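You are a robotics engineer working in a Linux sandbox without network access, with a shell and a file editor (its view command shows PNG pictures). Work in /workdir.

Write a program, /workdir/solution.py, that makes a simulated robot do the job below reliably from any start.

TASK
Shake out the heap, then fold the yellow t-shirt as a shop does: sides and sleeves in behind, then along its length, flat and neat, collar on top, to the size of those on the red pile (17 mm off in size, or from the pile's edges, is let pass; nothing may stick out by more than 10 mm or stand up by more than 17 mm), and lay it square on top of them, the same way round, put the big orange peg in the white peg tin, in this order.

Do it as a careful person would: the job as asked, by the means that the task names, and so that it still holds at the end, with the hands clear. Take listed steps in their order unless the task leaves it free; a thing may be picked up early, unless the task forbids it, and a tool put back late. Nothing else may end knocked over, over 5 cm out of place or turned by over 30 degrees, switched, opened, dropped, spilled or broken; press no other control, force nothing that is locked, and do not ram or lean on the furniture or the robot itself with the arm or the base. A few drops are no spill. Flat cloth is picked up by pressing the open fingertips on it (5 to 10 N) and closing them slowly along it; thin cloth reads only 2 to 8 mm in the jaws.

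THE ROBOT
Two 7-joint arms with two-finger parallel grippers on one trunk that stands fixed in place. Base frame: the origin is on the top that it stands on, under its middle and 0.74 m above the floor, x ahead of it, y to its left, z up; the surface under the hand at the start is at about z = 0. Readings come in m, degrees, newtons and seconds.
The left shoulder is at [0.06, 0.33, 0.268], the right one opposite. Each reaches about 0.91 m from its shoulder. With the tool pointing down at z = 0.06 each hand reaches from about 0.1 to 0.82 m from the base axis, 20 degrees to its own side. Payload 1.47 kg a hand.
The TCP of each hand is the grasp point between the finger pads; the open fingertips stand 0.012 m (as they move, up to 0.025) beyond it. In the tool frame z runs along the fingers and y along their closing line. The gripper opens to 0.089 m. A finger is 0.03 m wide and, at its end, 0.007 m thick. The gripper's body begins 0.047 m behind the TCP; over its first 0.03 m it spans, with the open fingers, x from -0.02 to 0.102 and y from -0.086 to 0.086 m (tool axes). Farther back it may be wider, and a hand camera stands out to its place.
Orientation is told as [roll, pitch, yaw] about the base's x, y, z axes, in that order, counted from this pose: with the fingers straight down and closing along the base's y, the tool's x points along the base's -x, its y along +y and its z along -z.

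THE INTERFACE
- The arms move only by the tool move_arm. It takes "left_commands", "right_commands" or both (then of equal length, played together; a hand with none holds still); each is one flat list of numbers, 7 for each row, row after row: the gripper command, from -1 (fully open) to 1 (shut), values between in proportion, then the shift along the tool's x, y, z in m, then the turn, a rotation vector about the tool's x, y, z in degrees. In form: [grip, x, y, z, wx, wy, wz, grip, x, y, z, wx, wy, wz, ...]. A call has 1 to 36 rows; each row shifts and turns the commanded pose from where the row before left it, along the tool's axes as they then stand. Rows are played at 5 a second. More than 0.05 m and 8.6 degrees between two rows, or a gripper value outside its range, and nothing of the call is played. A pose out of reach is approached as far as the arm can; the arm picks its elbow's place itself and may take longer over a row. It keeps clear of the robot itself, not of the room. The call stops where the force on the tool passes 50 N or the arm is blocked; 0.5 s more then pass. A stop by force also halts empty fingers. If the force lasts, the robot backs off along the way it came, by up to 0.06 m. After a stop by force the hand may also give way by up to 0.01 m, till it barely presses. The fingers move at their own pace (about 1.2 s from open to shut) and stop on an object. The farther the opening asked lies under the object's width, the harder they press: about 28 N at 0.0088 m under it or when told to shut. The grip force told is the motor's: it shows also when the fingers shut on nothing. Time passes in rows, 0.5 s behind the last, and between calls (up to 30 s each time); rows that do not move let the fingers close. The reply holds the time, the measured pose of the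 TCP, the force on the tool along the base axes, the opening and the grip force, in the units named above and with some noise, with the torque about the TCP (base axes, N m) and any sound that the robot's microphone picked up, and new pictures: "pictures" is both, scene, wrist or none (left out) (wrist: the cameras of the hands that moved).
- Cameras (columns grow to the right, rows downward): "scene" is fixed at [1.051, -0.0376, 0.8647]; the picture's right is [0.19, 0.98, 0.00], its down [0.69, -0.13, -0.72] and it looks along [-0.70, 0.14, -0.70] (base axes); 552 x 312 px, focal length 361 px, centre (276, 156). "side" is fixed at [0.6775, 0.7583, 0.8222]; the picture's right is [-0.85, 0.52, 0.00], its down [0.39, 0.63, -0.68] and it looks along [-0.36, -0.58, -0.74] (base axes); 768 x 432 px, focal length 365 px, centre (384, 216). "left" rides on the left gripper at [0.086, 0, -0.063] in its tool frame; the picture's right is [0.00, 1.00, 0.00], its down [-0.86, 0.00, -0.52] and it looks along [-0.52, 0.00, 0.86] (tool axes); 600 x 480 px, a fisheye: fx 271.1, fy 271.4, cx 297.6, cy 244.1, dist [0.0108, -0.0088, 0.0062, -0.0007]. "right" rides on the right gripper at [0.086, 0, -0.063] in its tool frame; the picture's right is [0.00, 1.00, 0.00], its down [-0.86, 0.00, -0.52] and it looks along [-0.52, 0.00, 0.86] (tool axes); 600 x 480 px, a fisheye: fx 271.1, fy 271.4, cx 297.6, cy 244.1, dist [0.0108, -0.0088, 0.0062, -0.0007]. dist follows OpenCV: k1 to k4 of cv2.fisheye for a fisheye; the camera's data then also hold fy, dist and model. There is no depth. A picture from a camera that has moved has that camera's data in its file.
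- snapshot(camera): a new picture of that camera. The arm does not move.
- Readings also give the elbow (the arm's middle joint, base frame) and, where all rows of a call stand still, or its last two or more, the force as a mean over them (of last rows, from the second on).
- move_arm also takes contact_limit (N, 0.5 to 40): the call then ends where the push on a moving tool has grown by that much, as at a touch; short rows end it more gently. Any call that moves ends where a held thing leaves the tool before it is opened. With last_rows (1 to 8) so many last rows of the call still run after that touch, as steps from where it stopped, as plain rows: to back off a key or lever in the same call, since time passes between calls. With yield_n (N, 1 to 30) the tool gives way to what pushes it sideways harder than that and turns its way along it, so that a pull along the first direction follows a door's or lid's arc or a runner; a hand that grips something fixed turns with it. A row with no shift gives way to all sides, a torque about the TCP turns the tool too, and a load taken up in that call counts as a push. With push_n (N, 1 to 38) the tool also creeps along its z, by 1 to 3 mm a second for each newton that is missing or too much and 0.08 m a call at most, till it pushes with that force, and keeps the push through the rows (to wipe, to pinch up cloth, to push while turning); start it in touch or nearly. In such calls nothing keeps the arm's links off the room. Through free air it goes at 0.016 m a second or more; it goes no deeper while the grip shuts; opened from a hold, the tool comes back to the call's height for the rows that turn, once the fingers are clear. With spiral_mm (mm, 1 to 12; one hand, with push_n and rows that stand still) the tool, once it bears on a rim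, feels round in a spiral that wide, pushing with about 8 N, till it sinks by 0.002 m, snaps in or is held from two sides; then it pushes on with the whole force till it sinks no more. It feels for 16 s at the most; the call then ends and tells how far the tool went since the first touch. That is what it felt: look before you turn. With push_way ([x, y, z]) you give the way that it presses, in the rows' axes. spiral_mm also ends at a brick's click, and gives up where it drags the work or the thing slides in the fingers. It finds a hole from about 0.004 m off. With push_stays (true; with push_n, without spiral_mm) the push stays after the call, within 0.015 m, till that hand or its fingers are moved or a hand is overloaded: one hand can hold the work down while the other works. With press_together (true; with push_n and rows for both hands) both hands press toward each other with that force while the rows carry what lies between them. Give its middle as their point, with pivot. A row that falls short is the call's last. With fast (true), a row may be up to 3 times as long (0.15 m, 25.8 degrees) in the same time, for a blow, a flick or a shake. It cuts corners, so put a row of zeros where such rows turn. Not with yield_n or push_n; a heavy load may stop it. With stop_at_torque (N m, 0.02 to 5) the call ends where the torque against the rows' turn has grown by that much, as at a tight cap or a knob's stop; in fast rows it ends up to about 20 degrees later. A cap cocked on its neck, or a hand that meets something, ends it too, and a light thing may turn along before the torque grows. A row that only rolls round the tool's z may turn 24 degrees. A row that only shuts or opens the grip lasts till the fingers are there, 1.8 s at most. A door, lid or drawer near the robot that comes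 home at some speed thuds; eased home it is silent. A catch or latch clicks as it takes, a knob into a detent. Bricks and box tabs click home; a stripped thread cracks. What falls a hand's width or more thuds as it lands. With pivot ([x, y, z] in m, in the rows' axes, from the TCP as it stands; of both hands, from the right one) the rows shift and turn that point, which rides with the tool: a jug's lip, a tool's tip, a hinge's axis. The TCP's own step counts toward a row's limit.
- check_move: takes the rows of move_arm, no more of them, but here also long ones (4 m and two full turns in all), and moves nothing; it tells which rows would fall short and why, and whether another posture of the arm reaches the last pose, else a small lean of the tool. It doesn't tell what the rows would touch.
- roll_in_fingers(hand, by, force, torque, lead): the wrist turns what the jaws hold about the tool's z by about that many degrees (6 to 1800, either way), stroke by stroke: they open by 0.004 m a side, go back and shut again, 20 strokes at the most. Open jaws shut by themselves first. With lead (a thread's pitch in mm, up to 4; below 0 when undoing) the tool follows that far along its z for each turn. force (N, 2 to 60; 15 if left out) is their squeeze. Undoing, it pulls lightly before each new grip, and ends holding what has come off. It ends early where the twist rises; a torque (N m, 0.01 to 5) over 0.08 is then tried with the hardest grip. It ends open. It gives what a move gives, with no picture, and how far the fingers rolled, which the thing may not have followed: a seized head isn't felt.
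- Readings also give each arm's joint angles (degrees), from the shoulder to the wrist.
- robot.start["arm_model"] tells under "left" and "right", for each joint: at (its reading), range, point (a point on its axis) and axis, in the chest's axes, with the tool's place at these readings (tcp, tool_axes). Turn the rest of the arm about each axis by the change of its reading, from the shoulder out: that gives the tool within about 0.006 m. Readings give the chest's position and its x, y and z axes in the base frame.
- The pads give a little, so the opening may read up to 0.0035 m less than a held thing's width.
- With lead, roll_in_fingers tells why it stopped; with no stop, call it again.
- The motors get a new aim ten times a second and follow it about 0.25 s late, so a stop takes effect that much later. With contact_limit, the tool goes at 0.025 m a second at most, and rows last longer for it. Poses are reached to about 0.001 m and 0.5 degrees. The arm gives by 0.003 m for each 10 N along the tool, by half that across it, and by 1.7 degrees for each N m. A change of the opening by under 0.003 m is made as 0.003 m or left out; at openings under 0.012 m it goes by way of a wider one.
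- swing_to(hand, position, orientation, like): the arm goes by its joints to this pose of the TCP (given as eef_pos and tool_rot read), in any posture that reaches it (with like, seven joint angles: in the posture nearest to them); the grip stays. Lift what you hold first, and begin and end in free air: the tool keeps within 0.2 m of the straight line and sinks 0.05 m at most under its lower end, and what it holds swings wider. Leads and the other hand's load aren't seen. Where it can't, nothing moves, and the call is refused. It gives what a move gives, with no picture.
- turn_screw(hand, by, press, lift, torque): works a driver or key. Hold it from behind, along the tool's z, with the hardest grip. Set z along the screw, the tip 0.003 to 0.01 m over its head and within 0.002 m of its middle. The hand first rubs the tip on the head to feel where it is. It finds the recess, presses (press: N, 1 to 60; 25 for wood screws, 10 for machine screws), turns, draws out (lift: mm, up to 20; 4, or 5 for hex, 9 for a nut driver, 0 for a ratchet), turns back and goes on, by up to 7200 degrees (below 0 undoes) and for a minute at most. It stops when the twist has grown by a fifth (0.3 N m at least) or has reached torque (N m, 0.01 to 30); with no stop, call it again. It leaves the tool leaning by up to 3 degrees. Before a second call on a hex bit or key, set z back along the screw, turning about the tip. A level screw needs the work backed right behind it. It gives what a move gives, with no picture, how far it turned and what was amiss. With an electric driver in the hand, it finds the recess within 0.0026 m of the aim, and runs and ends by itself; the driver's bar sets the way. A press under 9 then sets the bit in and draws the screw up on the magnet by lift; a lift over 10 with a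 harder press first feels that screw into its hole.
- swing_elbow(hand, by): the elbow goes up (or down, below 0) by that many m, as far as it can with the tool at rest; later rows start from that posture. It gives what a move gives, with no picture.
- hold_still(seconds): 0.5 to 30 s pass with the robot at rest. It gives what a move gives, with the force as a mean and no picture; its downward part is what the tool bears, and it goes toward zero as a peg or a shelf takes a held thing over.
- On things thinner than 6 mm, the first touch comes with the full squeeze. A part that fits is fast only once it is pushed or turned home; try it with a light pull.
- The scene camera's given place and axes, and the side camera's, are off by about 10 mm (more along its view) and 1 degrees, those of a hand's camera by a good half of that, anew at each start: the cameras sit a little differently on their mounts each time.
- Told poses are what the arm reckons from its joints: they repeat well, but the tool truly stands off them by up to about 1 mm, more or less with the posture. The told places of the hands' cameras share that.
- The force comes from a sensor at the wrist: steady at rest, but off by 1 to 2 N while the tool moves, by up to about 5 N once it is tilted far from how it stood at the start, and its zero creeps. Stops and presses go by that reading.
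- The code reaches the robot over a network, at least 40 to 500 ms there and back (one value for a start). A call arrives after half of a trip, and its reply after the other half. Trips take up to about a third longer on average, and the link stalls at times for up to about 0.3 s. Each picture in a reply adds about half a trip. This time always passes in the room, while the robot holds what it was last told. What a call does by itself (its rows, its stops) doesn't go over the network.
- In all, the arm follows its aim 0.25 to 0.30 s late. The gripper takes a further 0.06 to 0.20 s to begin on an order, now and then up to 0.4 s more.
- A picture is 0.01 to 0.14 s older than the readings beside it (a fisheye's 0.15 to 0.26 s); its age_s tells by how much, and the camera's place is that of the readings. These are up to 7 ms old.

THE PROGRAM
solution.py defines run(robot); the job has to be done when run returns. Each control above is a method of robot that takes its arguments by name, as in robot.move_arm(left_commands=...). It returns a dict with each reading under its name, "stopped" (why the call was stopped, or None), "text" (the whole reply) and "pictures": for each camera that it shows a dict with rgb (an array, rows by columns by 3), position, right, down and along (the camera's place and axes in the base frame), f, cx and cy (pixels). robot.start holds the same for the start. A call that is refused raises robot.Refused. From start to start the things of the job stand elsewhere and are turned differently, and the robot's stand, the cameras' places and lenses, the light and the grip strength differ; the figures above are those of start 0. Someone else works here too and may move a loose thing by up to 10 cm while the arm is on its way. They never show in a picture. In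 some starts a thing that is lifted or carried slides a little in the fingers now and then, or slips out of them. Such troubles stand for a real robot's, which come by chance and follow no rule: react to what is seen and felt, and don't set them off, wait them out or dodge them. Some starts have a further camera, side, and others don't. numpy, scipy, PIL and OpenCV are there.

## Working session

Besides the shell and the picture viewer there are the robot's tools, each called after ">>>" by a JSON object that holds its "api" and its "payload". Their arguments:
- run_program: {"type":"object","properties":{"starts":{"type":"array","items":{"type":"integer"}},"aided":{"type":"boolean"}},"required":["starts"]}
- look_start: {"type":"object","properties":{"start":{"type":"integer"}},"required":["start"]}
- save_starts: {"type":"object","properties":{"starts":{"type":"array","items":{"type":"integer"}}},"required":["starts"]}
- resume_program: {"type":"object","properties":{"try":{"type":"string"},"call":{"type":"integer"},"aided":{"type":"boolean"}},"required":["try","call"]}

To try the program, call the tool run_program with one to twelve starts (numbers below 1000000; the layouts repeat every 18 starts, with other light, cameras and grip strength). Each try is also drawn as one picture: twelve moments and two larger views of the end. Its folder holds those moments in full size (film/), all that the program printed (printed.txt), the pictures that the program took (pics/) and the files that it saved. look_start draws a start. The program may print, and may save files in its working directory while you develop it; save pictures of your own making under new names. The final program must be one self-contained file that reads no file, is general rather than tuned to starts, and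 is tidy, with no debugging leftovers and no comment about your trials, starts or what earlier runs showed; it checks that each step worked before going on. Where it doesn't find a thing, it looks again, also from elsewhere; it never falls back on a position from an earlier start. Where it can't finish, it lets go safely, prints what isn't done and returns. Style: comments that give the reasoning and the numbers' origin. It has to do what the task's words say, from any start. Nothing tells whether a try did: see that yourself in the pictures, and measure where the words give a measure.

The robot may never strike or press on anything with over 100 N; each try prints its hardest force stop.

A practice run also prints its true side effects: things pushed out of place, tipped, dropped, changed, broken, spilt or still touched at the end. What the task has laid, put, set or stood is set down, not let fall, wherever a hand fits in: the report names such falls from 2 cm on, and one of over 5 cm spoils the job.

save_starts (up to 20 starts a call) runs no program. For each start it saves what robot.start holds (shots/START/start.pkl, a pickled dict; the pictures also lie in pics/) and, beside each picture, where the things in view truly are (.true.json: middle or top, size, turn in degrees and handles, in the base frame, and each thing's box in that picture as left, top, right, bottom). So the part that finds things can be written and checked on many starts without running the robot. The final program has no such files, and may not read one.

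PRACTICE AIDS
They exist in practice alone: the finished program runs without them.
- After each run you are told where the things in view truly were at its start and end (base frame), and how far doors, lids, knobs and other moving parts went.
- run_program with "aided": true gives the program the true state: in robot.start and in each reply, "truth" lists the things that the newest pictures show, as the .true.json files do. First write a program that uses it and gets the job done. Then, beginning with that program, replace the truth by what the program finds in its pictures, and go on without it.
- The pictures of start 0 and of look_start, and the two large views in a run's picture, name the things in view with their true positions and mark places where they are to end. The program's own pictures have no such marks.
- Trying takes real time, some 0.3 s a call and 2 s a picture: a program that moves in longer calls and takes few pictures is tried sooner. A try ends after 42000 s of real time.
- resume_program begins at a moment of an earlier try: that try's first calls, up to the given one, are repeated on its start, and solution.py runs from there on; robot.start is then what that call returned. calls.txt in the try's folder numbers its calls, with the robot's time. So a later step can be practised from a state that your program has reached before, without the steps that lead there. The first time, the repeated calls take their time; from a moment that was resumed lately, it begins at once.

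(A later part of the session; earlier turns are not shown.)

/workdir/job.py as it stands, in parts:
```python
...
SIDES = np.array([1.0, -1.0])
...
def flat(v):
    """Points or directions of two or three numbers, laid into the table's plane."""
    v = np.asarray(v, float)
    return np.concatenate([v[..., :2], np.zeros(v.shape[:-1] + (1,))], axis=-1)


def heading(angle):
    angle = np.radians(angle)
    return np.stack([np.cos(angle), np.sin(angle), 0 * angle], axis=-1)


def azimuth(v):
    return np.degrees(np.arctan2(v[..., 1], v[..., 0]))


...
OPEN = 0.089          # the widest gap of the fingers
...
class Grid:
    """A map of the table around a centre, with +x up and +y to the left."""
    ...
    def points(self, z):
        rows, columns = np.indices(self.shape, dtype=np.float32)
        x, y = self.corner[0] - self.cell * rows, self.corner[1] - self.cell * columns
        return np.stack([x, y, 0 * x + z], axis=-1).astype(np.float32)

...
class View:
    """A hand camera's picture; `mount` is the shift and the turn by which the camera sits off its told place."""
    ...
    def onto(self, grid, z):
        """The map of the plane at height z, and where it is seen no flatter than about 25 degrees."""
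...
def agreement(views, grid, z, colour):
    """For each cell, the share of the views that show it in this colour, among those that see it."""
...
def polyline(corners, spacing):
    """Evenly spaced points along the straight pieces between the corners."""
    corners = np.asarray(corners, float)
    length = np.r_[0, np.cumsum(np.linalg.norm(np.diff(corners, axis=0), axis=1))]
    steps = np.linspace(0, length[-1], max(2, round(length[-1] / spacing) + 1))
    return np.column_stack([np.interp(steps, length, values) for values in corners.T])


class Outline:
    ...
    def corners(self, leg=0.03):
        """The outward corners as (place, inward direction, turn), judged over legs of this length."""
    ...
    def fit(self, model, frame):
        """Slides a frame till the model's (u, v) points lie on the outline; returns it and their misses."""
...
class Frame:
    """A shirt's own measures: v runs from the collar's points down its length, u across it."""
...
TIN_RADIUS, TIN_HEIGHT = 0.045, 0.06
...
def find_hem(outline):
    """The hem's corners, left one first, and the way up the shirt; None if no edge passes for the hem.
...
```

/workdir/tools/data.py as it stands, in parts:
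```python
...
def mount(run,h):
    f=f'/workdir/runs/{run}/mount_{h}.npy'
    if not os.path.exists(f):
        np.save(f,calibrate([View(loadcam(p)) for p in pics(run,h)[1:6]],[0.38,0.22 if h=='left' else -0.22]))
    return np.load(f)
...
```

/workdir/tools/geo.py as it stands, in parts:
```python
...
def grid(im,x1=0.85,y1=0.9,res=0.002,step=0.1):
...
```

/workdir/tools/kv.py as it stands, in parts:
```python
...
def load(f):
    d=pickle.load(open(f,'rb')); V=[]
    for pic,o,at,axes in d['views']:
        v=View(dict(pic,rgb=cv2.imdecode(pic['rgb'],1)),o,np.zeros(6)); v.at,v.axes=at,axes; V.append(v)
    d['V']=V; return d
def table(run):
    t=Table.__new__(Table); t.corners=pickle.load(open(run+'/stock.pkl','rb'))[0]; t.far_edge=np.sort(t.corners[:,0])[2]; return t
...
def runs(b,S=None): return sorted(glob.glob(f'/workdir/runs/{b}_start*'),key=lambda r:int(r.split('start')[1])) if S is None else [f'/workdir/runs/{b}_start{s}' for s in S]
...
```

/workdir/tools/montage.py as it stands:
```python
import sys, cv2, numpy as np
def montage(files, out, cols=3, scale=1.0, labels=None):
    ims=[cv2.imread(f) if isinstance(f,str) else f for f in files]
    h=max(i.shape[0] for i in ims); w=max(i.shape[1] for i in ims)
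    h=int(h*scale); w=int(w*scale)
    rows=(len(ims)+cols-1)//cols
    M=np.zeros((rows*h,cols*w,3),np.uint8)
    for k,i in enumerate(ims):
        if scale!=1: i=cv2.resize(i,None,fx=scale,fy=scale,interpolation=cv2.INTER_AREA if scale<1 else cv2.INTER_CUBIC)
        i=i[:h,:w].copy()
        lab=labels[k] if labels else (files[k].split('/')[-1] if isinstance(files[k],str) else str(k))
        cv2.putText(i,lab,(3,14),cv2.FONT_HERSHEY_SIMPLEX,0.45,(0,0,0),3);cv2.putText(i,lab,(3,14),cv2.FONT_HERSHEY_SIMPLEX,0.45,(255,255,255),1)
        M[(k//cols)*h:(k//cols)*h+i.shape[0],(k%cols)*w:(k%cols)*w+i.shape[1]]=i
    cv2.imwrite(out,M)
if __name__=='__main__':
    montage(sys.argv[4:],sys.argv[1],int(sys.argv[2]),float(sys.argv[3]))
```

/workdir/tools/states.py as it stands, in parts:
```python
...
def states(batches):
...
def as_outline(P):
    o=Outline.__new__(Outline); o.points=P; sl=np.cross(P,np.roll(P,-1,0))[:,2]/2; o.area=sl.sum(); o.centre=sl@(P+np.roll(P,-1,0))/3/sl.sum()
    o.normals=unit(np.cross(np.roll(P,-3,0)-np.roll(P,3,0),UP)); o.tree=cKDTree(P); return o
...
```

View /workdir/view/a.png

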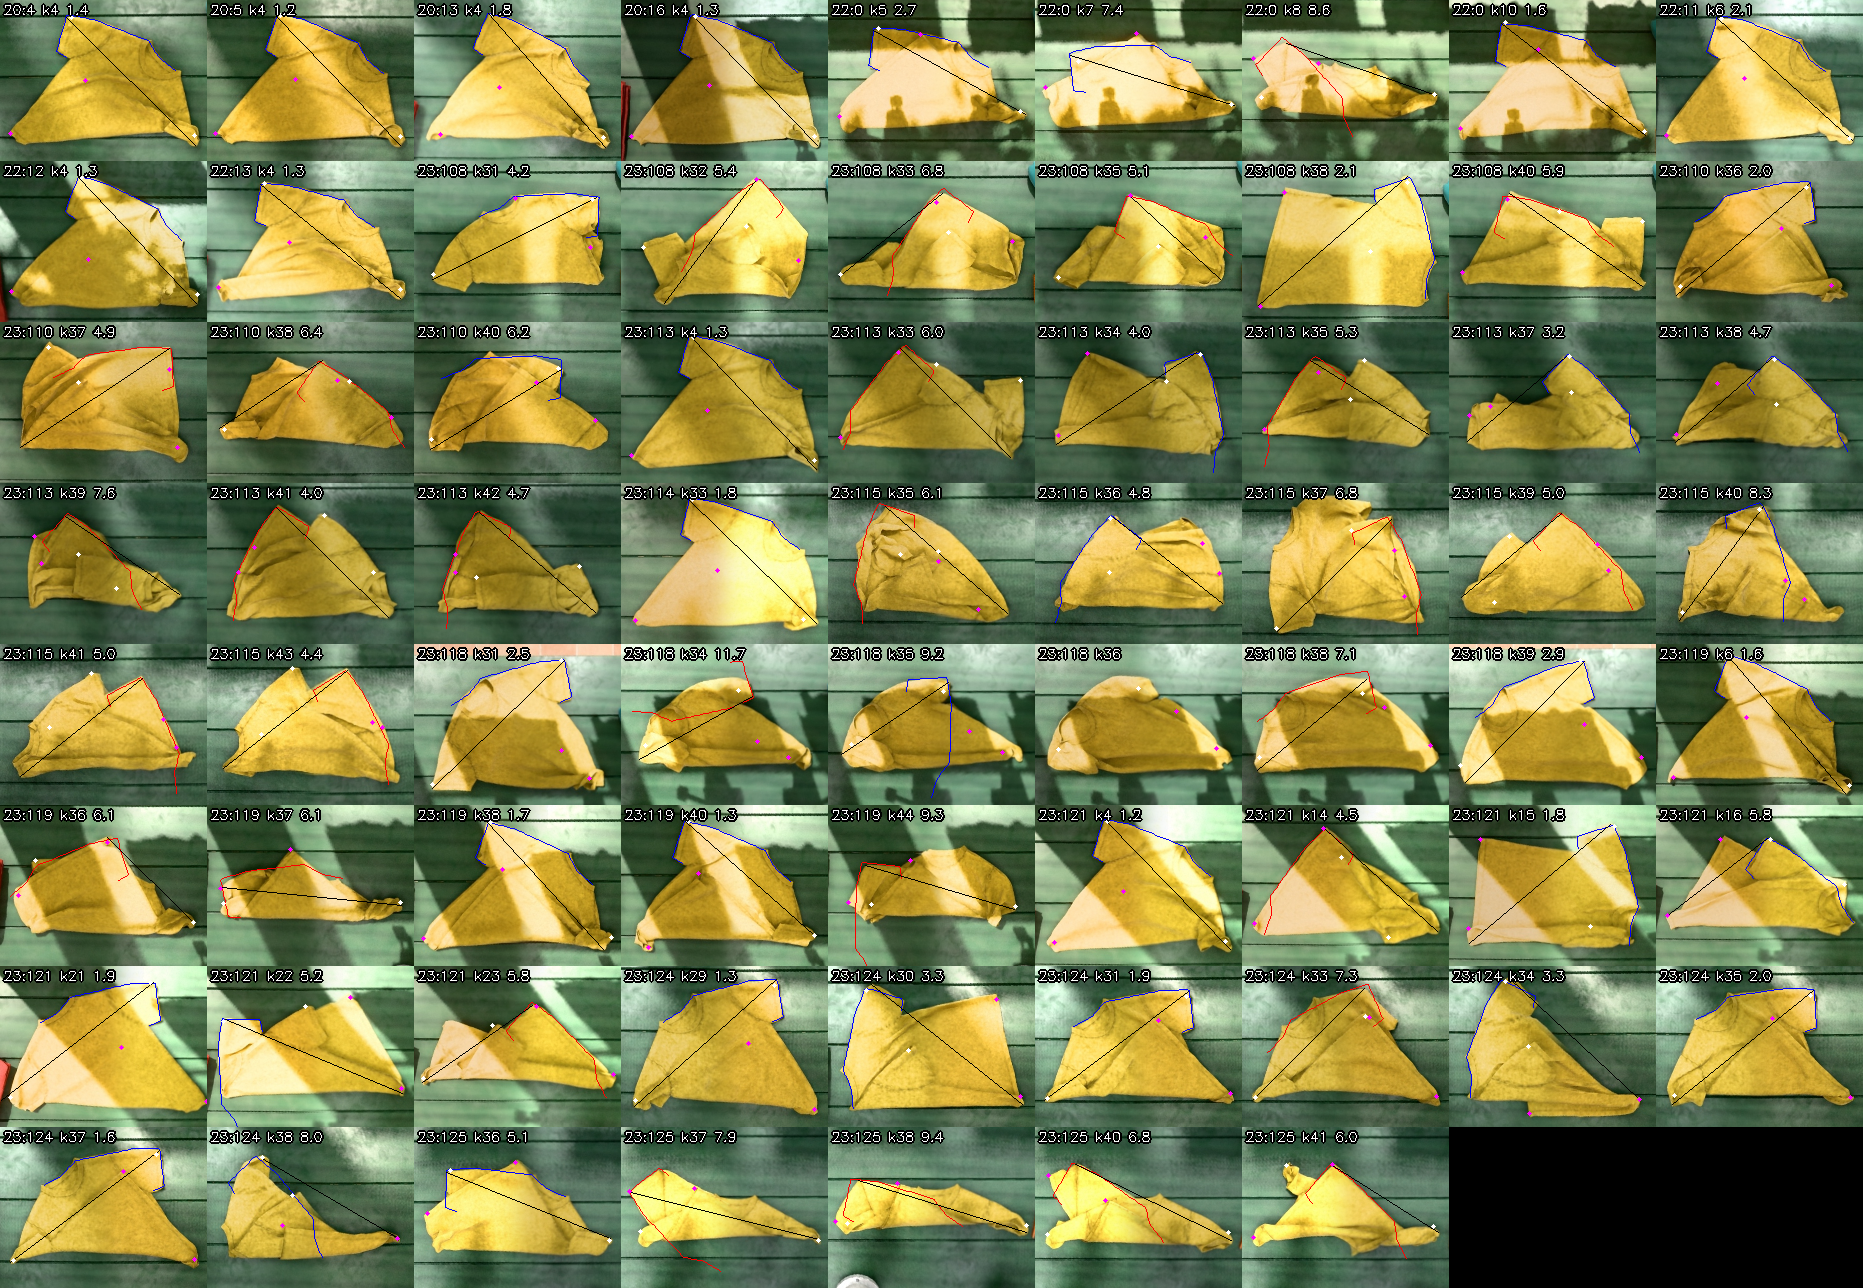

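```bash
cd /workdir/tools; cat > /tmp/c.py <<'E'
import sys; sys.path.insert(0,'/workdir/tools')
from states import *
S=[s for s in states(['020','022','023']) if s['act'] in('lay_by_ends',)]
O=[(s,as_outline(load(s['f'])['outline'])) for s in S]; O=[(s,o) for s,o in O if not find_hem(o)]
full=[(0.107,0.03),(0.10,0),(0,0),(-0.007,0.07),(0.006,0.222),(0.04,0.26),(0.06,0.31)]
for name,M,clip in (('full',full,.015),('full',full,.03),('nounder',full[1:],.015),('short',full[1:-1],.015),('short+u',full[:-1],.015),('half',[(0.06,0)]+full[2:-1],.015),('half',[(0.06,0)]+full[2:-1],.03),('half long',[(0.06,0)]+full[2:],.015)):
    M=polyline(M,0.008); out=[]
    for s,o in O:
        res=[]
        for (place,inward,turn),side in itertools.product(o.corners(),SIDES):
            if place[0]<o.points[:,0].min()+0.08: continue
            fr,miss=o.fit(M*[side,1],Frame(place,heading(azimuth(inward)-45*side)))
            if np.linalg.norm(fr.origin-place)<0.025: res.append((np.minimum(miss,clip).mean(),np.linalg.norm(flat(s['own'][2:])-place,axis=1).min()<0.04))
        if res: out.append(min(res)+(any(r[1] for r in res),))
    out=np.array(sorted(out)); print(name,clip,int(out[:,1].sum()),'of',int(out[:,2].sum()),''.join('.x'[int(1-r[1])] for r in out),'first wrong %.1f'%(1e3*out[out[:,1]==0,0].min()))
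E
python3 /tmp/c.py
```

```text
full 0.015 42 of 55 .............................x.xx.x.xxx.x.xx.xxxxxxx.xxxx.x.xx..x.xx. first wrong 4.0
full 0.03 42 of 55 .............................xx.xx..x.x..xxxxxxxxxx.xxx.xxxx..x.xxx.. first wrong 4.7
nounder 0.015 41 of 55 ...........................x..xx.x.xxxxx.xxxxx..xxx.xxxx.x.xxx..xxx.. first wrong 3.2
short 0.015 40 of 55 .........................xx.xxxx..x.x.xx.xx.xx.xxxx.x.xxxxx.xx...xxx. first wrong 2.2
short+u 0.015 41 of 55 ...........................x..xxxxx.x..xx.xxxx.xxxx.xxxxx.xx.xx..x.x. first wrong 3.1
half 0.015 41 of 55 .............................xxx.xx.xx.xxx.xxxx.xxxxx.xxx.x..xxxxx... first wrong 2.3
half 0.03 41 of 55 .............................xx..x.xx.xxxxxxxxx.xxxx.xxx.x..xxxxxx... first wrong 2.3
half long 0.015 44 of 55 ..............................x......xx.xxxxxx.xxxxxxx...xxxxxxx.xx.. first wrong 3.3
```

```bash
cd /workdir; for r in 023_start119 022_start11; do grep STOCK runs/$r/log.txt; grep -n -B12 -A4 -m1 "force on the tool pass\|passed 50\|stopped in.*N" runs/$r/log.txt | cut -c1-220; done; grep -h "hardest at" runs/02[23]_*/log.txt | sort | uniq -c
```

```text
   STOCK lane -0.095 xe 0.734 {'shirt': array([0.596, 0.314, 0.   ]), 'pile': array([0.342, 0.264, 0.   ]), 'peg': array([ 0.3  , -0.508,  0.   ]), 'tin': array([ 0.37 , -0.624,  0.   ])}
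91-#28 move_ search/views_of t=69.8 (+3.9) real 13 
92-      l [0.401 0.014 0.262] yaw 90 lean [-0.  0.] F [-0.5, 0.0, 0.3] o 0.0889 q [40, -3, 3, 110, 0, 72, 132]
93-      r [ 0.4   -0.205  0.26 ] yaw -90 lean [0. 0.] F [0.0, -0.6, 0.1] o 0.0889 q [-17, -27, 31, 129, 14, 75, 97]
94-      Y corners [[0.394, -0.315, 0.004], [0.46, 0.092, 0.005], [0.346, 0.174, 0.005], [0.34, -0.271, 0.005]] own [[0.346, 0.174, 0.005], [0.328, 0.008, 0.019], [0.384, -0.311, 0.001], [0.424, 0.016, 0.001]] neck [0.29
95-      R [0.345, 0.264, 0.031] -94.0
96-      R [0.339, 0.27, 0.01] -96.0
97-#29 swing raise_elbow/swing t=71.2 (+1.4) real 4 
98-      r [ 0.4   -0.204  0.26 ] yaw -90 lean [0. 0.] F [0.5, -0.2, -0.1] o 0.0889 q [14, -23, 6, 130, 2, 73, 108]
99-   KEEP 3 ['spread'] (array([ 0.377, -0.068]), np.float64(0.0598))
100-#30 move_ lay_by_ends/take t=74.2 (+3.0) real 10 
101-      l [0.348 0.154 0.078] yaw 25 lean [-0.  0.] F [-0.2, -0.5, 0.1] o 0.0421 q [38, -13, -7, 154, -2, 40, 58]
102-      r [ 0.392 -0.296  0.077] yaw -1 lean [0. 0.] F [0.2, -0.4, -0.1] o 0.0421 q [21, -14, -16, 155, -6, 39, 12]
103:#31 move_ lay_by_ends/take t=75.3 (+1.1) real 9 stopped in row 3 (left hand): the force on the tool passed its limit at 50 N (the readings are from after the stop); the commanded pose is now the measured one
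104-      l [0.344 0.166 0.04 ] yaw 19 lean [-0.  0.] F [-1.1, -0.8, 2.4] o 0.0424 q [38, -8, -9, 157, -2, 31, 51]
105-      r [ 0.392 -0.304  0.04 ] yaw 7 lean [0. 0.] F [0.2, -0.4, 0.7] o 0.0421 q [22, -8, -18, 156, -4, 31, 1]
106-      > stops so far: 1, the hardest at 50 N
107-      > stopped in row 3 (left hand): the force on the tool passed its limit at 50 N (the readings are from after the stop); the commanded pose is now the measured one
   STOCK lane -0.095 xe 0.734 {'shirt': array([0.587, 0.314, 0.   ]), 'pile': array([0.342, 0.263, 0.   ]), 'peg': array([ 0.297, -0.51 ,  0.   ]), 'tin': array([ 0.37 , -0.626,  0.   ])}
90-#27 move_ spread/shake t=65.6 (+3.0) real 72 
91-      l [ 0.392 -0.335  0.086] yaw 0 lean [ 3. -7.] F [-0.1, 0.7, 0.3] o 0.0296 q [58, 61, 14, 45, -13, 67, 68]
92-#28 move_ search/views_of t=69.6 (+4.0) real 13 
93-      l [0.399 0.014 0.263] yaw 90 lean [0. 0.] F [0.2, 0.9, -0.5] o 0.0889 q [42, -3, 1, 110, 0, 73, 133]
94-      r [ 0.399 -0.207  0.26 ] yaw -90 lean [-0. -0.] F [0.3, -0.1, 0.0] o 0.0889 q [8, -23, 10, 130, 4, 74, 106]
95-      Y corners [[0.415, -0.315, 0.002], [0.479, 0.082, 0.003], [0.368, 0.171, 0.015], [0.369, -0.305, 0.014]] own [[0.368, 0.171, 0.015], [0.332, 0.006, 0.015], [0.396, -0.313, 0.009], [0.431, 0.021, 0.001]] neck [0.
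96-      R [0.345, 0.264, 0.031] -94.0
97-      R [0.339, 0.27, 0.01] -96.0
98-   KEEP 3 ['spread'] (array([ 0.382, -0.072]), np.float64(0.0611))
99-#29 move_ lay_by_ends/take t=72.5 (+2.9) real 7 
100-      l [0.374 0.128 0.103] yaw 33 lean [-0. -0.] F [-0.1, 0.4, 0.0] o 0.0416 q [40, -10, -7, 145, -2, 44, 67]
101-      r [ 0.401 -0.287  0.102] yaw 2 lean [-0.  0.] F [-0.1, 0.0, 0.0] o 0.0424 q [19, -16, -12, 151, -4, 45, 8]
102:#30 move_ lay_by_ends/take t=74.1 (+1.6) real 15 stopped in row 5 (left hand): the force on the tool passed its limit at 50 N (the readings are from after the stop); the commanded pose is now the measured one
103-      l [0.369 0.159 0.041] yaw 17 lean [-0.  0.] F [0.0, 0.8, 0.4] o 0.0416 q [39, -4, -10, 152, -1, 32, 47]
104-      r [ 0.397 -0.31   0.037] yaw 27 lean [-1. -0.] F [-2.3, 0.0, -2.5] o 0.0424 q [21, -6, -18, 155, -4, 31, -21]
105-      > stops so far: 1, the hardest at 50 N
106-      > stopped in row 5 (left hand): the force on the tool passed its limit at 50 N (the readings are from after the stop); the commanded pose is now the measured one
    360       > stops so far: 1, the hardest at 50 N
     23       > stops so far: 2, the hardest at 61 N
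```

```bash
cd /workdir/tools; ls ../runs/023_start119/pics | head -30; cat ../runs/023_start119/pics/$(ls ../runs/023_start119/pics | grep left.json | sed -n 2p) | head -40; grep -H STOCK ../runs/02[0-3]_*/log.txt | sed 's/array//g; s/\.\.\/runs\///; s/\/log.txt: *STOCK//' | cut -c1-200 | sed 's/,  *0\. *\])/]/g'
```

```text
000_left.json
000_left.png
000_right.json
000_right.png
000_scene.json
000_scene.png
000_side.json
000_side.png
004_left.json
004_left.png
004_right.json
004_right.png
005_left.json
005_left.png
005_right.json
005_right.png
006_left.json
006_left.png
006_right.json
006_right.png
008_left.json
008_left.png
008_right.json
008_right.png
009_left.json
009_left.png
009_right.json
009_right.png
013_left.json
013_left.png
{"position": [0.3067, 0.3247, 0.3765], "right": [0.6417, 0.7669, -0.0055], "down": [0.7161, -0.5968, 0.3621], "along": [0.2745, -0.2363, -0.9322], "f": 271.1, "cx": 297.6, "cy": 244.1, "fy": 271.4, "dist": [0.0108, -0.0088, 0.0062, -0.0007], "model": "fisheye", "age_s": 0.177}020_start0 lane 0.000 xe 0.682 {'shirt': ([0.586, 0.55 ], 'pile': ([0.241, 0.523], 'peg': ([ 0.241, -0.281], 'tin': ([ 0.376, -0.402]}
020_start1 lane 0.010 xe 0.734 {'shirt': ([0.592, 0.586], 'pile': ([0.325, 0.512], 'peg': ([ 0.298, -0.256], 'tin': ([ 0.374, -0.382]}
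020_start10 lane 0.095 xe 0.594 {'shirt': ([0.453, 0.681], 'pile': ([0.185, 0.639], 'peg': ([ 0.151, -0.18 ], 'tin': ([ 0.266, -0.276]}
020_start13 lane -0.140 xe 0.686 {'shirt': ([0.547, 0.169], 'pile': ([0.289, 0.218], 'peg': ([ 0.251, -0.554], 'tin': ([ 0.296, -0.684]}
020_start16 lane -0.040 xe 0.742 {'shirt': ([0.617, 0.311], 'pile': ([0.315, 0.299], 'peg': ([ 0.299, -0.533], 'tin': ([ 0.438, -0.632]}
020_start17 lane 0.130 xe 0.686 {'shirt': ([0.568, 0.663], 'pile': ([0.291, 0.61 ], 'peg': ([ 0.258, -0.135], 'tin': ([ 0.316, -0.302]}
020_start2 lane 0.040 xe 0.634 {'shirt': ([0.534, 0.474], 'pile': ([0.21 , 0.541], 'peg': ([ 0.212, -0.229], 'tin': ([ 0.324, -0.35 ]}
020_start3 lane 0.050 xe 0.726 {'shirt': ([0.639, 0.601], 'pile': ([0.335, 0.568], 'peg': ([ 0.298, -0.217], 'tin': ([ 0.4  , -0.332]}
020_start4 lane 0.000 xe 0.730 {'shirt': ([0.605, 0.467], 'pile': ([0.302, 0.524], 'peg': ([ 0.309, -0.286], 'tin': ([ 0.42 , -0.354]}
020_start5 lane 0.000 xe 0.730 {'shirt': ([0.603, 0.315], 'pile': ([0.318, 0.397], 'peg': ([ 0.312, -0.435], 'tin': ([ 0.342, -0.54 ]}
020_start7 lane 0.035 xe 0.685 {'shirt': ([0.58 , 0.571], 'pile': ([0.292, 0.517], 'peg': ([ 0.261, -0.231], 'tin': ([ 0.334, -0.358]}
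020_start9 lane 0.000 xe 0.730 {'shirt': ([0.618, 0.41 ], 'pile': ([0.292, 0.396], 'peg': ([ 0.302, -0.405], 'tin': ([ 0.366, -0.534]}
021_start1 lane 0.025 xe 0.734 {'shirt': ([0.592, 0.586], 'pile': ([0.324, 0.512], 'peg': ([ 0.299, -0.256], 'tin': ([ 0.374, -0.382]}
021_start10 lane 0.105 xe 0.586 {'shirt': ([0.453, 0.68 ], 'pile': ([0.185, 0.639], 'peg': ([ 0.152, -0.18 ], 'tin': ([ 0.266, -0.276]}
021_start13 lane -0.155 xe 0.686 {'shirt': ([0.547, 0.169], 'pile': ([0.289, 0.218], 'peg': ([ 0.25 , -0.553], 'tin': ([ 0.296, -0.684]}
021_start16 lane -0.055 xe 0.742 {'shirt': ([0.617, 0.311], 'pile': ([0.315, 0.298], 'peg': ([ 0.297, -0.533], 'tin': ([ 0.436, -0.63 ]}
021_start19 lane 0.025 xe 0.734 {'shirt': ([0.595, 0.586], 'pile': ([0.326, 0.515], 'peg': ([ 0.298, -0.255], 'tin': ([ 0.372, -0.382]}
021_start27 lane 0.000 xe 0.727 {'shirt': ([0.614, 0.408], 'pile': ([0.292, 0.394], 'peg': ([ 0.302, -0.409], 'tin': ([ 0.368, -0.538]}
021_start4 lane 0.005 xe 0.731 {'shirt': ([0.605, 0.467], 'pile': ([0.302, 0.524], 'peg': ([ 0.309, -0.285], 'tin': ([ 0.42 , -0.354]}
021_start8 lane -0.045 xe 0.739 {'shirt': ([0.599, 0.427], 'pile': ([0.349, 0.329], 'peg': ([ 0.311, -0.377], 'tin': ([ 0.4  , -0.558]}
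021_start9 lane 0.000 xe 0.729 {'shirt': ([0.618, 0.41 ], 'pile': ([0.292, 0.396], 'peg': ([ 0.302, -0.404], 'tin': ([ 0.366, -0.534]}
022_start0 lane 0.000 xe 0.682 {'shirt': ([0.585, 0.55 ], 'pile': ([0.242, 0.523], 'peg': ([ 0.242, -0.281], 'tin': ([ 0.376, -0.402]}
022_start1 lane 0.025 xe 0.734 {'shirt': ([0.593, 0.586], 'pile': ([0.325, 0.512], 'peg': ([ 0.298, -0.255], 'tin': ([ 0.374, -0.382]}
022_start10 lane 0.105 xe 0.594 {'shirt': ([0.453, 0.68 ], 'pile': ([0.184, 0.639], 'peg': ([ 0.152, -0.18 ], 'tin': ([ 0.266, -0.276]}
022_start11 lane -0.095 xe 0.734 {'shirt': ([0.587, 0.314], 'pile': ([0.342, 0.263], 'peg': ([ 0.297, -0.51 ], 'tin': ([ 0.37 , -0.626]}
022_start12 lane -0.165 xe 0.686 {'shirt': ([0.566, 0.176], 'pile': ([0.299, 0.196], 'peg': ([ 0.261, -0.537], 'tin': ([ 0.298, -0.67 ]}
022_start13 lane -0.155 xe 0.686 {'shirt': ([0.547, 0.169], 'pile': ([0.289, 0.218], 'peg': ([ 0.251, -0.554], 'tin': ([ 0.296, -0.684]}
022_start14 lane 0.095 xe 0.638 {'shirt': ([0.537, 0.571], 'pile': ([0.241, 0.592], 'peg': ([ 0.202, -0.187], 'tin': ([ 0.3 , -0.32]}
022_start15 lane 0.000 xe 0.734 {'shirt': ([0.63 , 0.439], 'pile': ([0.293, 0.373], 'peg': ([ 0.294, -0.406], 'tin': ([ 0.344, -0.5  ]}
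022_start17 lane 0.145 xe 0.686 {'shirt': ([0.568, 0.664], 'pile': ([0.29, 0.61], 'peg': ([ 0.258, -0.138], 'tin': ([ 0.316, -0.302]}
022_start3 lane 0.070 xe 0.734 {'shirt': ([0.637, 0.603], 'pile': ([0.334, 0.568], 'peg': ([ 0.298, -0.214], 'tin': ([ 0.4  , -0.332]}
022_start6 lane 0.120 xe 0.726 {'shirt': ([0.593, 0.578], 'pile': ([0.354, 0.646], 'peg': ([ 0.311, -0.161], 'tin': ([ 0.394, -0.268]}
022_start8 lane -0.045 xe 0.738 {'shirt': ([0.6  , 0.427], 'pile': ([0.349, 0.329], 'peg': ([ 0.312, -0.377], 'tin': ([ 0.398, -0.558]}
023_start108 lane 0.000 xe 0.685 {'shirt': ([0.59 , 0.551], 'pile': ([0.243, 0.523], 'peg': ([ 0.241, -0.28 ], 'tin': ([ 0.378, -0.404]}
023_start110 lane 0.055 xe 0.634 {'shirt': ([0.534, 0.476], 'pile': ([0.208, 0.542], 'peg': ([ 0.21 , -0.229], 'tin': ([ 0.324, -0.35 ]}
023_start112 lane 0.005 xe 0.729 {'shirt': ([0.604, 0.468], 'pile': ([0.302, 0.524], 'tin': ([0.25, 0.49]}
023_start113 lane 0.000 xe 0.734 {'shirt': ([0.608, 0.313], 'pile': ([0.318, 0.399], 'peg': ([ 0.313, -0.439], 'tin': ([ 0.344, -0.542]}
023_start114 lane 0.120 xe 0.736 {'shirt': ([0.596, 0.581], 'pile': ([0.356, 0.653], 'peg': ([ 0.311, -0.164], 'tin': ([ 0.39 , -0.268]}
023_start115 lane 0.055 xe 0.685 {'shirt': ([0.584, 0.576], 'pile': ([0.291, 0.52 ], 'peg': ([ 0.255, -0.229], 'tin': ([ 0.33, -0.36]}
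023_start117 lane 0.000 xe 0.740 {'shirt': ([0.624, 0.412], 'pile': ([0.292, 0.397], 'peg': ([ 0.302, -0.409], 'tin': ([ 0.37, -0.54]}
023_start118 lane 0.105 xe 0.586 {'shirt': ([0.45 , 0.673], 'pile': ([0.181, 0.633], 'peg': ([ 0.154, -0.18 ], 'tin': ([ 0.266, -0.276]}
023_start119 lane -0.095 xe 0.734 {'shirt': ([0.596, 0.314], 'pile': ([0.342, 0.264], 'peg': ([ 0.3  , -0.508], 'tin': ([ 0.37 , -0.624]}
023_start121 lane -0.155 xe 0.682 {'shirt': ([0.544, 0.169], 'pile': ([0.288, 0.218], 'peg': ([ 0.248, -0.553], 'tin': ([ 0.296, -0.684]}
023_start124 lane -0.055 xe 0.737 {'shirt': ([0.622, 0.311], 'pile': ([0.315, 0.299], 'peg': ([ 0.297, -0.534], 'tin': ([ 0.436, -0.63 ]}
023_start125 lane 0.145 xe 0.682 {'shirt': ([0.562, 0.67 ], 'pile': ([0.286, 0.61 ], 'peg': ([ 0.257, -0.137], 'tin': ([ 0.314, -0.302]}
```

```bash
cd /workdir/tools; sed -n 1330,1362p ../runs/023_start119/log.txt | grep -v "  R \[\|Y corn\|stops so" | cut -c1-150; cat > pv.py <<'E'
"""views from a run's pics folder"""
from kv import *
import json
def pics(run,hand,mount=None,opening=OPEN):
    if mount is None: mount=pickle.load(open(run+'/stock.pkl','rb'))[1][hand]
    if not isinstance(mount,np.ndarray): mount=mount.mount
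    out=[]
    for j in sorted(glob.glob(f'{run}/pics/*_{hand}.json')):
        out.append((int(os.path.basename(j)[:3]),j,mount))
    return out
def view(p,opening=OPEN):
    d=json.load(open(p[1])); d['rgb']=cv2.imread(p[1][:-4]+'png')[...,::-1].copy(); return View(d,opening,p[2])
E
cat > /tmp/c.py <<'E'
import sys; sys.path.insert(0,'/workdir/tools')
from pv import *
r='/workdir/runs/023_start119'; P=pics(r,'right')[-4:]; print([p[0] for p in P]); V=[view(p) for p in P]
ims=[v.picture['rgb'][...,::-1].copy() for v in V[:2]]
g=Grid([0.37,-0.624],np.array([.12,.15]),0.0005)
for v in V[:2]:
    rgb,seen=v.onto(g,TIN_HEIGHT); ims.append((rgb*seen[...,None])[...,::-1].copy())
ims.insert(2,cv2.cvtColor((255*agreement(V[:2],g,TIN_HEIGHT,inside_of_tin)).astype(np.uint8),cv2.COLOR_GRAY2BGR))
montage(ims,'/workdir/view/a.png',3,1.0,['']*len(ims))
E
python3 /tmp/c.py
```

```text
#310 move_ views_of/alone t=754.9 (+2.8) real 7 
      l [0.361 0.3   0.259] yaw 90 lean [-1. -0.] F [-1.0, 0.5, 0.5] o 0.0889 q [-5, -35, 8, 138, 5, 77, 90]
#311 move_ search/views_of t=758.1 (+3.2) real 9 
      r [ 0.37  -0.604  0.261] yaw -90 lean [  0. -22.] F [-0.2, 0.7, -0.7] o 0.0889 q [-16, -24, -13, 134, -28, 60, 73]
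#312 move_ search/views_of t=759.5 (+1.4) real 4 
      r [ 0.4   -0.534  0.22 ] yaw -90 lean [  0. -30.] F [0.3, 0.4, -0.3] o 0.0889 q [-15, -22, -1, 142, -35, 57, 94]
#313 move_ search/views_of t=762.3 (+2.8) real 8 
      l [0.301 0.014 0.26 ] yaw 90 lean [0. 0.] F [-0.9, 0.1, 0.5] o 0.0889 q [2, -22, 43, 123, 16, 74, 129]
      r [ 0.301 -0.205  0.26 ] yaw -90 lean [-0.  0.] F [0.1, 0.1, -0.7] o 0.0889 q [10, -43, 13, 142, 9, 80, 108]
#314 swing raise_elbow/swing t=764.0 (+1.7) real 4 
      l [0.301 0.014 0.259] yaw 90 lean [0. 0.] F [-0.5, 0.4, 0.8] o 0.0889 q [46, -16, 6, 124, 1, 72, 142]
#315 move_ views_of/alone t=765.9 (+1.9) real 4 
      r [ 0.359 -0.425  0.26 ] yaw -90 lean [ 0. -0.] F [-0.1, 0.5, -0.9] o 0.0889 q [-1, -33, -13, 137, -7, 76, 80]
#316 move_ search/views_of t=767.6 (+1.7) real 6 
      l [0.412 0.156 0.26 ] yaw 90 lean [-0. 22.] F [-1.1, 0.9, 0.5] o 0.0889 q [37, -5, 1, 114, -17, 86, 131]
[348, 360, 361, 362]
```

View /workdir/view/a.png

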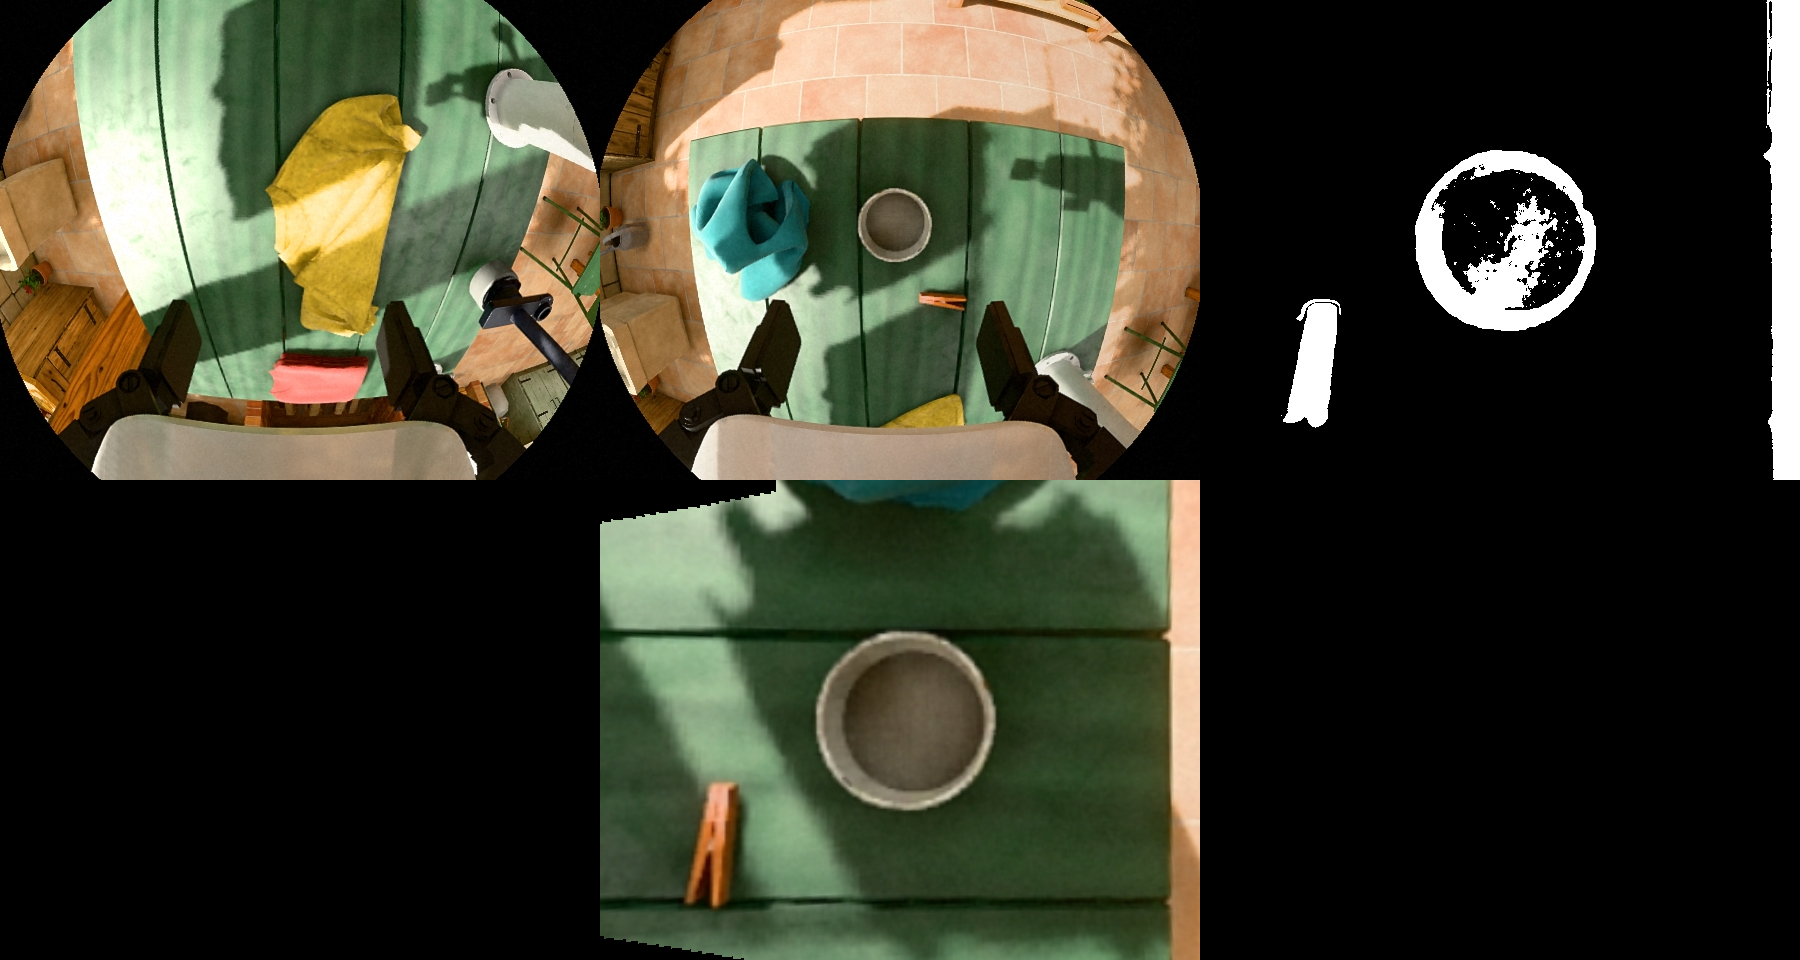

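```bash
cd /workdir/tools; cat > tin2.py <<'E'
from pv import *
def ring_score(views,grid,c=0.03):
    reach=int((TIN_RADIUS+0.008)/grid.cell); y,x=np.mgrid[-reach:reach+1,-reach:reach+1]*grid.cell; r=np.hypot(x,y)+1e-9
    ring=np.exp(-((r-TIN_RADIUS)/0.0015)**2); ring/=ring.sum()
    tot=np.zeros(grid.shape); n=np.zeros(grid.shape)
    for v in views:
        rgb,seen=v.onto(grid,TIN_HEIGHT)
        gy,gx=np.gradient(cv2.GaussianBlur(np.log(rgb[...,0]+20.0),(0,0),0.8)); m=np.hypot(gx,gy)+c
        whole=cv2.filter2D(seen.astype(float),-1,ring)>0.97
        tot-=whole*(cv2.filter2D(gx/m,-1,ring*x/r)+cv2.filter2D(gy/m,-1,ring*y/r)); n+=whole
    return tot/np.maximum(n,1),n
if __name__=='__main__':
    rows=[]
    for r in runs('019')+runs('020')+runs('021')+runs('022')+runs('023'):
        if not os.path.exists(r+'/stock.pkl'): continue
        s=int(r.split('start')[1])%18; T=[t for h in ('right','side','scene') for f in glob.glob(f'/workdir/shots/{s}/pics/000_{h}.true.json') for t in (lambda d:d.get('things',d) if isinstance(d,dict) else d)(json.load(open(f))) if 'tin' in t['name']][0]
        tin=flat(T.get('centre') or T.get('top')); tb=table(r)
        def ev(V,g,tag):
            sc,n=ring_score(V,g); P=g.points(0.); on=((P[...,:2]>tb.corners.min(0)[:2]+0.03)&(P[...,:2]<tb.corners.max(0)[:2]-0.03)).all(-1)&(P[...,0]>0.17)
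            near=np.linalg.norm(P-tin,axis=-1)<0.025; b=np.unravel_index((sc*on*~near).argmax(),g.shape)
            rows.append((os.path.basename(r),tag,(sc*near).max() if (n*(np.linalg.norm(P-tin,axis=-1)<0.004)).max()>0 else np.nan,(sc*on*~near).max(),P[b][:2]))
        L,R=pics(r,'left'),pics(r,'right')
        ev([view(p) for p in L[1:6]+R[1:6]],Grid([0.4,0],np.array([.4,.9]),0.002),'survey')
        for Q in (L[6:],R[6:]):
            for k in list(range(0,len(Q)-8,9))+list(range(max(0,len(Q)-8),len(Q))):
                v=view(Q[k]); ev([v],Grid(v.at,np.array([.36,.42]),0.0015),os.path.basename(Q[k][1]))
    pickle.dump(rows,open('/tmp/tin.pkl','wb'))
    for tag in (True,False):
        Q=[r for r in rows if (r[1]=='survey')==tag]; A=np.array([r[2:4] for r in Q]); print(len(A),np.nanpercentile(A,[0,2,10,50,90,98,100],axis=0).T)
        print(*sorted([r for r in Q if r[2]==r[2]],key=lambda r:r[2])[:8],sep='\n'); print(*sorted(Q,key=lambda r:-r[3])[:6],sep='\n')
E
time python3 tin2.py
```

```text
54 [[0.375 0.413 0.557 0.77  0.843 0.878 0.885]
 [0.33  0.338 0.35  0.394 0.45  0.479 0.5  ]]
('023_start115', 'survey', np.float64(0.37539370536225725), np.float64(0.3298028083941965), array([0.354, 0.474], dtype=float32))
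('020_start16', 'survey', np.float64(0.4114091839243452), np.float64(0.37843863304288433), array([ 0.67 , -0.576], dtype=float32))
('021_start16', 'survey', np.float64(0.4384467995785166), np.float64(0.41217323019541574), array([ 0.176, -0.752], dtype=float32))
('023_start121', 'survey', np.float64(0.502255005996897), np.float64(0.4473983809256752), array([ 0.306, -0.64 ], dtype=float32))
('022_start6', 'survey', np.float64(0.5305882630664932), np.float64(0.39326845326937476), array([0.298, 0.584], dtype=float32))
('019_start6', 'survey', np.float64(0.546455688616485), np.float64(0.376578881699806), array([0.3  , 0.584], dtype=float32))
('021_start13', 'survey', np.float64(0.5807809751173567), np.float64(0.4620710337654809), array([ 0.304, -0.648], dtype=float32))
('022_start13', 'survey', np.float64(0.5848348898055219), np.float64(0.4479401811648923), array([ 0.306, -0.644], dtype=float32))
('021_start8', 'survey', np.float64(0.6747818592011767), np.float64(0.5003811456446721), array([ 0.234, -0.622], dtype=float32))
('023_start118', 'survey', np.float64(0.8542978935039931), np.float64(0.4795235678727815), array([0.238, 0.584], dtype=float32))
('022_start8', 'survey', np.float64(0.658089933227089), np.float64(0.4716277320316058), array([ 0.234, -0.622], dtype=float32))
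('021_start13', 'survey', np.float64(0.5807809751173567), np.float64(0.4620710337654809), array([ 0.304, -0.648], dtype=float32))
('020_start13', 'survey', np.float64(0.5886982767746499), np.float64(0.45638303050179563), array([ 0.304, -0.648], dtype=float32))
('020_start10', 'survey', np.float64(0.7409411473397365), np.float64(0.45056848081814427), array([0.24, 0.58], dtype=float32))
1006 [[0.232 0.32  0.66  0.792 0.874 0.896 0.908]
 [0.    0.    0.297 0.352 0.423 0.465 0.549]]
('023_start115', '356_right.json', np.float64(0.23220595492929696), np.float64(0.3717055999232347), array([ 0.281, -0.092], dtype=float32))
('023_start115', '358_right.json', np.float64(0.23670256879919876), np.float64(0.3124922497015279), array([ 0.294, -0.099], dtype=float32))
('023_start115', '367_right.json', np.float64(0.239734610323261), np.float64(0.30665118091417054), array([ 0.388, -0.309], dtype=float32))
('023_start115', '363_right.json', np.float64(0.25311014649943414), np.float64(0.3299949270353134), array([ 0.488, -0.341], dtype=float32))
('023_start115', '368_right.json', np.float64(0.2566208419014786), np.float64(0.29898568974882367), array([ 0.402, -0.287], dtype=float32))
('023_start115', '355_right.json', np.float64(0.2800563025737031), np.float64(0.39572573765842844), array([ 0.278, -0.102], dtype=float32))
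('023_start115', '352_right.json', np.float64(0.31996345466111653), np.float64(0.32445163915008135), array([ 0.401, -0.286], dtype=float32))
('023_start115', '351_right.json', np.float64(0.3218696184483095), np.float64(0.3240652510340668), array([ 0.271, -0.28 ], dtype=float32))
('023_start117', '332_right.json', np.float64(0.7776531784850105), np.float64(0.5490239661277172), array([ 0.524, -0.481], dtype=float32))
('022_start14', '044_right.json', nan, np.float64(0.5318069477180074), array([ 0.248, -0.145], dtype=float32))
('022_start0', '144_right.json', np.float64(0.7451607312250024), np.float64(0.5212756461703865), array([ 0.171, -0.395], dtype=float32))
('023_start117', '205_left.json', nan, np.float64(0.5094215120614513), array([0.41, 0.25], dtype=float32))
('023_start112', '373_right.json', nan, np.float64(0.5081806256704609), array([ 0.424, -0.171], dtype=float32))
('022_start0', '142_right.json', np.float64(0.7906244744537733), np.float64(0.5081589306504808), array([ 0.2  , -0.399], dtype=float32))
real	2m43.958s
user	2m33.377s
sys	0m7.143s
```

```bash
cd /workdir/tools; cat > /tmp/c.py <<'E'
import sys; sys.path.insert(0,'/workdir/tools')
from pv import *
ims=[]
for r,n,c in (('023_start115',351,(0.33,-0.36)),('023_start115',356,(0.33,-0.36)),('023_start115',368,(0.33,-0.36)),('023_start117',332,(0.52,-0.48)),('022_start14',44,(0.25,-0.145)),('023_start112',373,(0.42,-0.17))):
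    r='/workdir/runs/'+r; v=view([p for p in pics(r,'right') if p[0]==n][0]); g=Grid(c,np.array([.12,.15]),0.0005)
    rgb,seen=v.onto(g,TIN_HEIGHT); ims.append((rgb*seen[...,None])[...,::-1].copy())
montage(ims,'/workdir/view/a.png',3,1.0,['']*len(ims))
E
python3 /tmp/c.py
```

```text
(no output)
```

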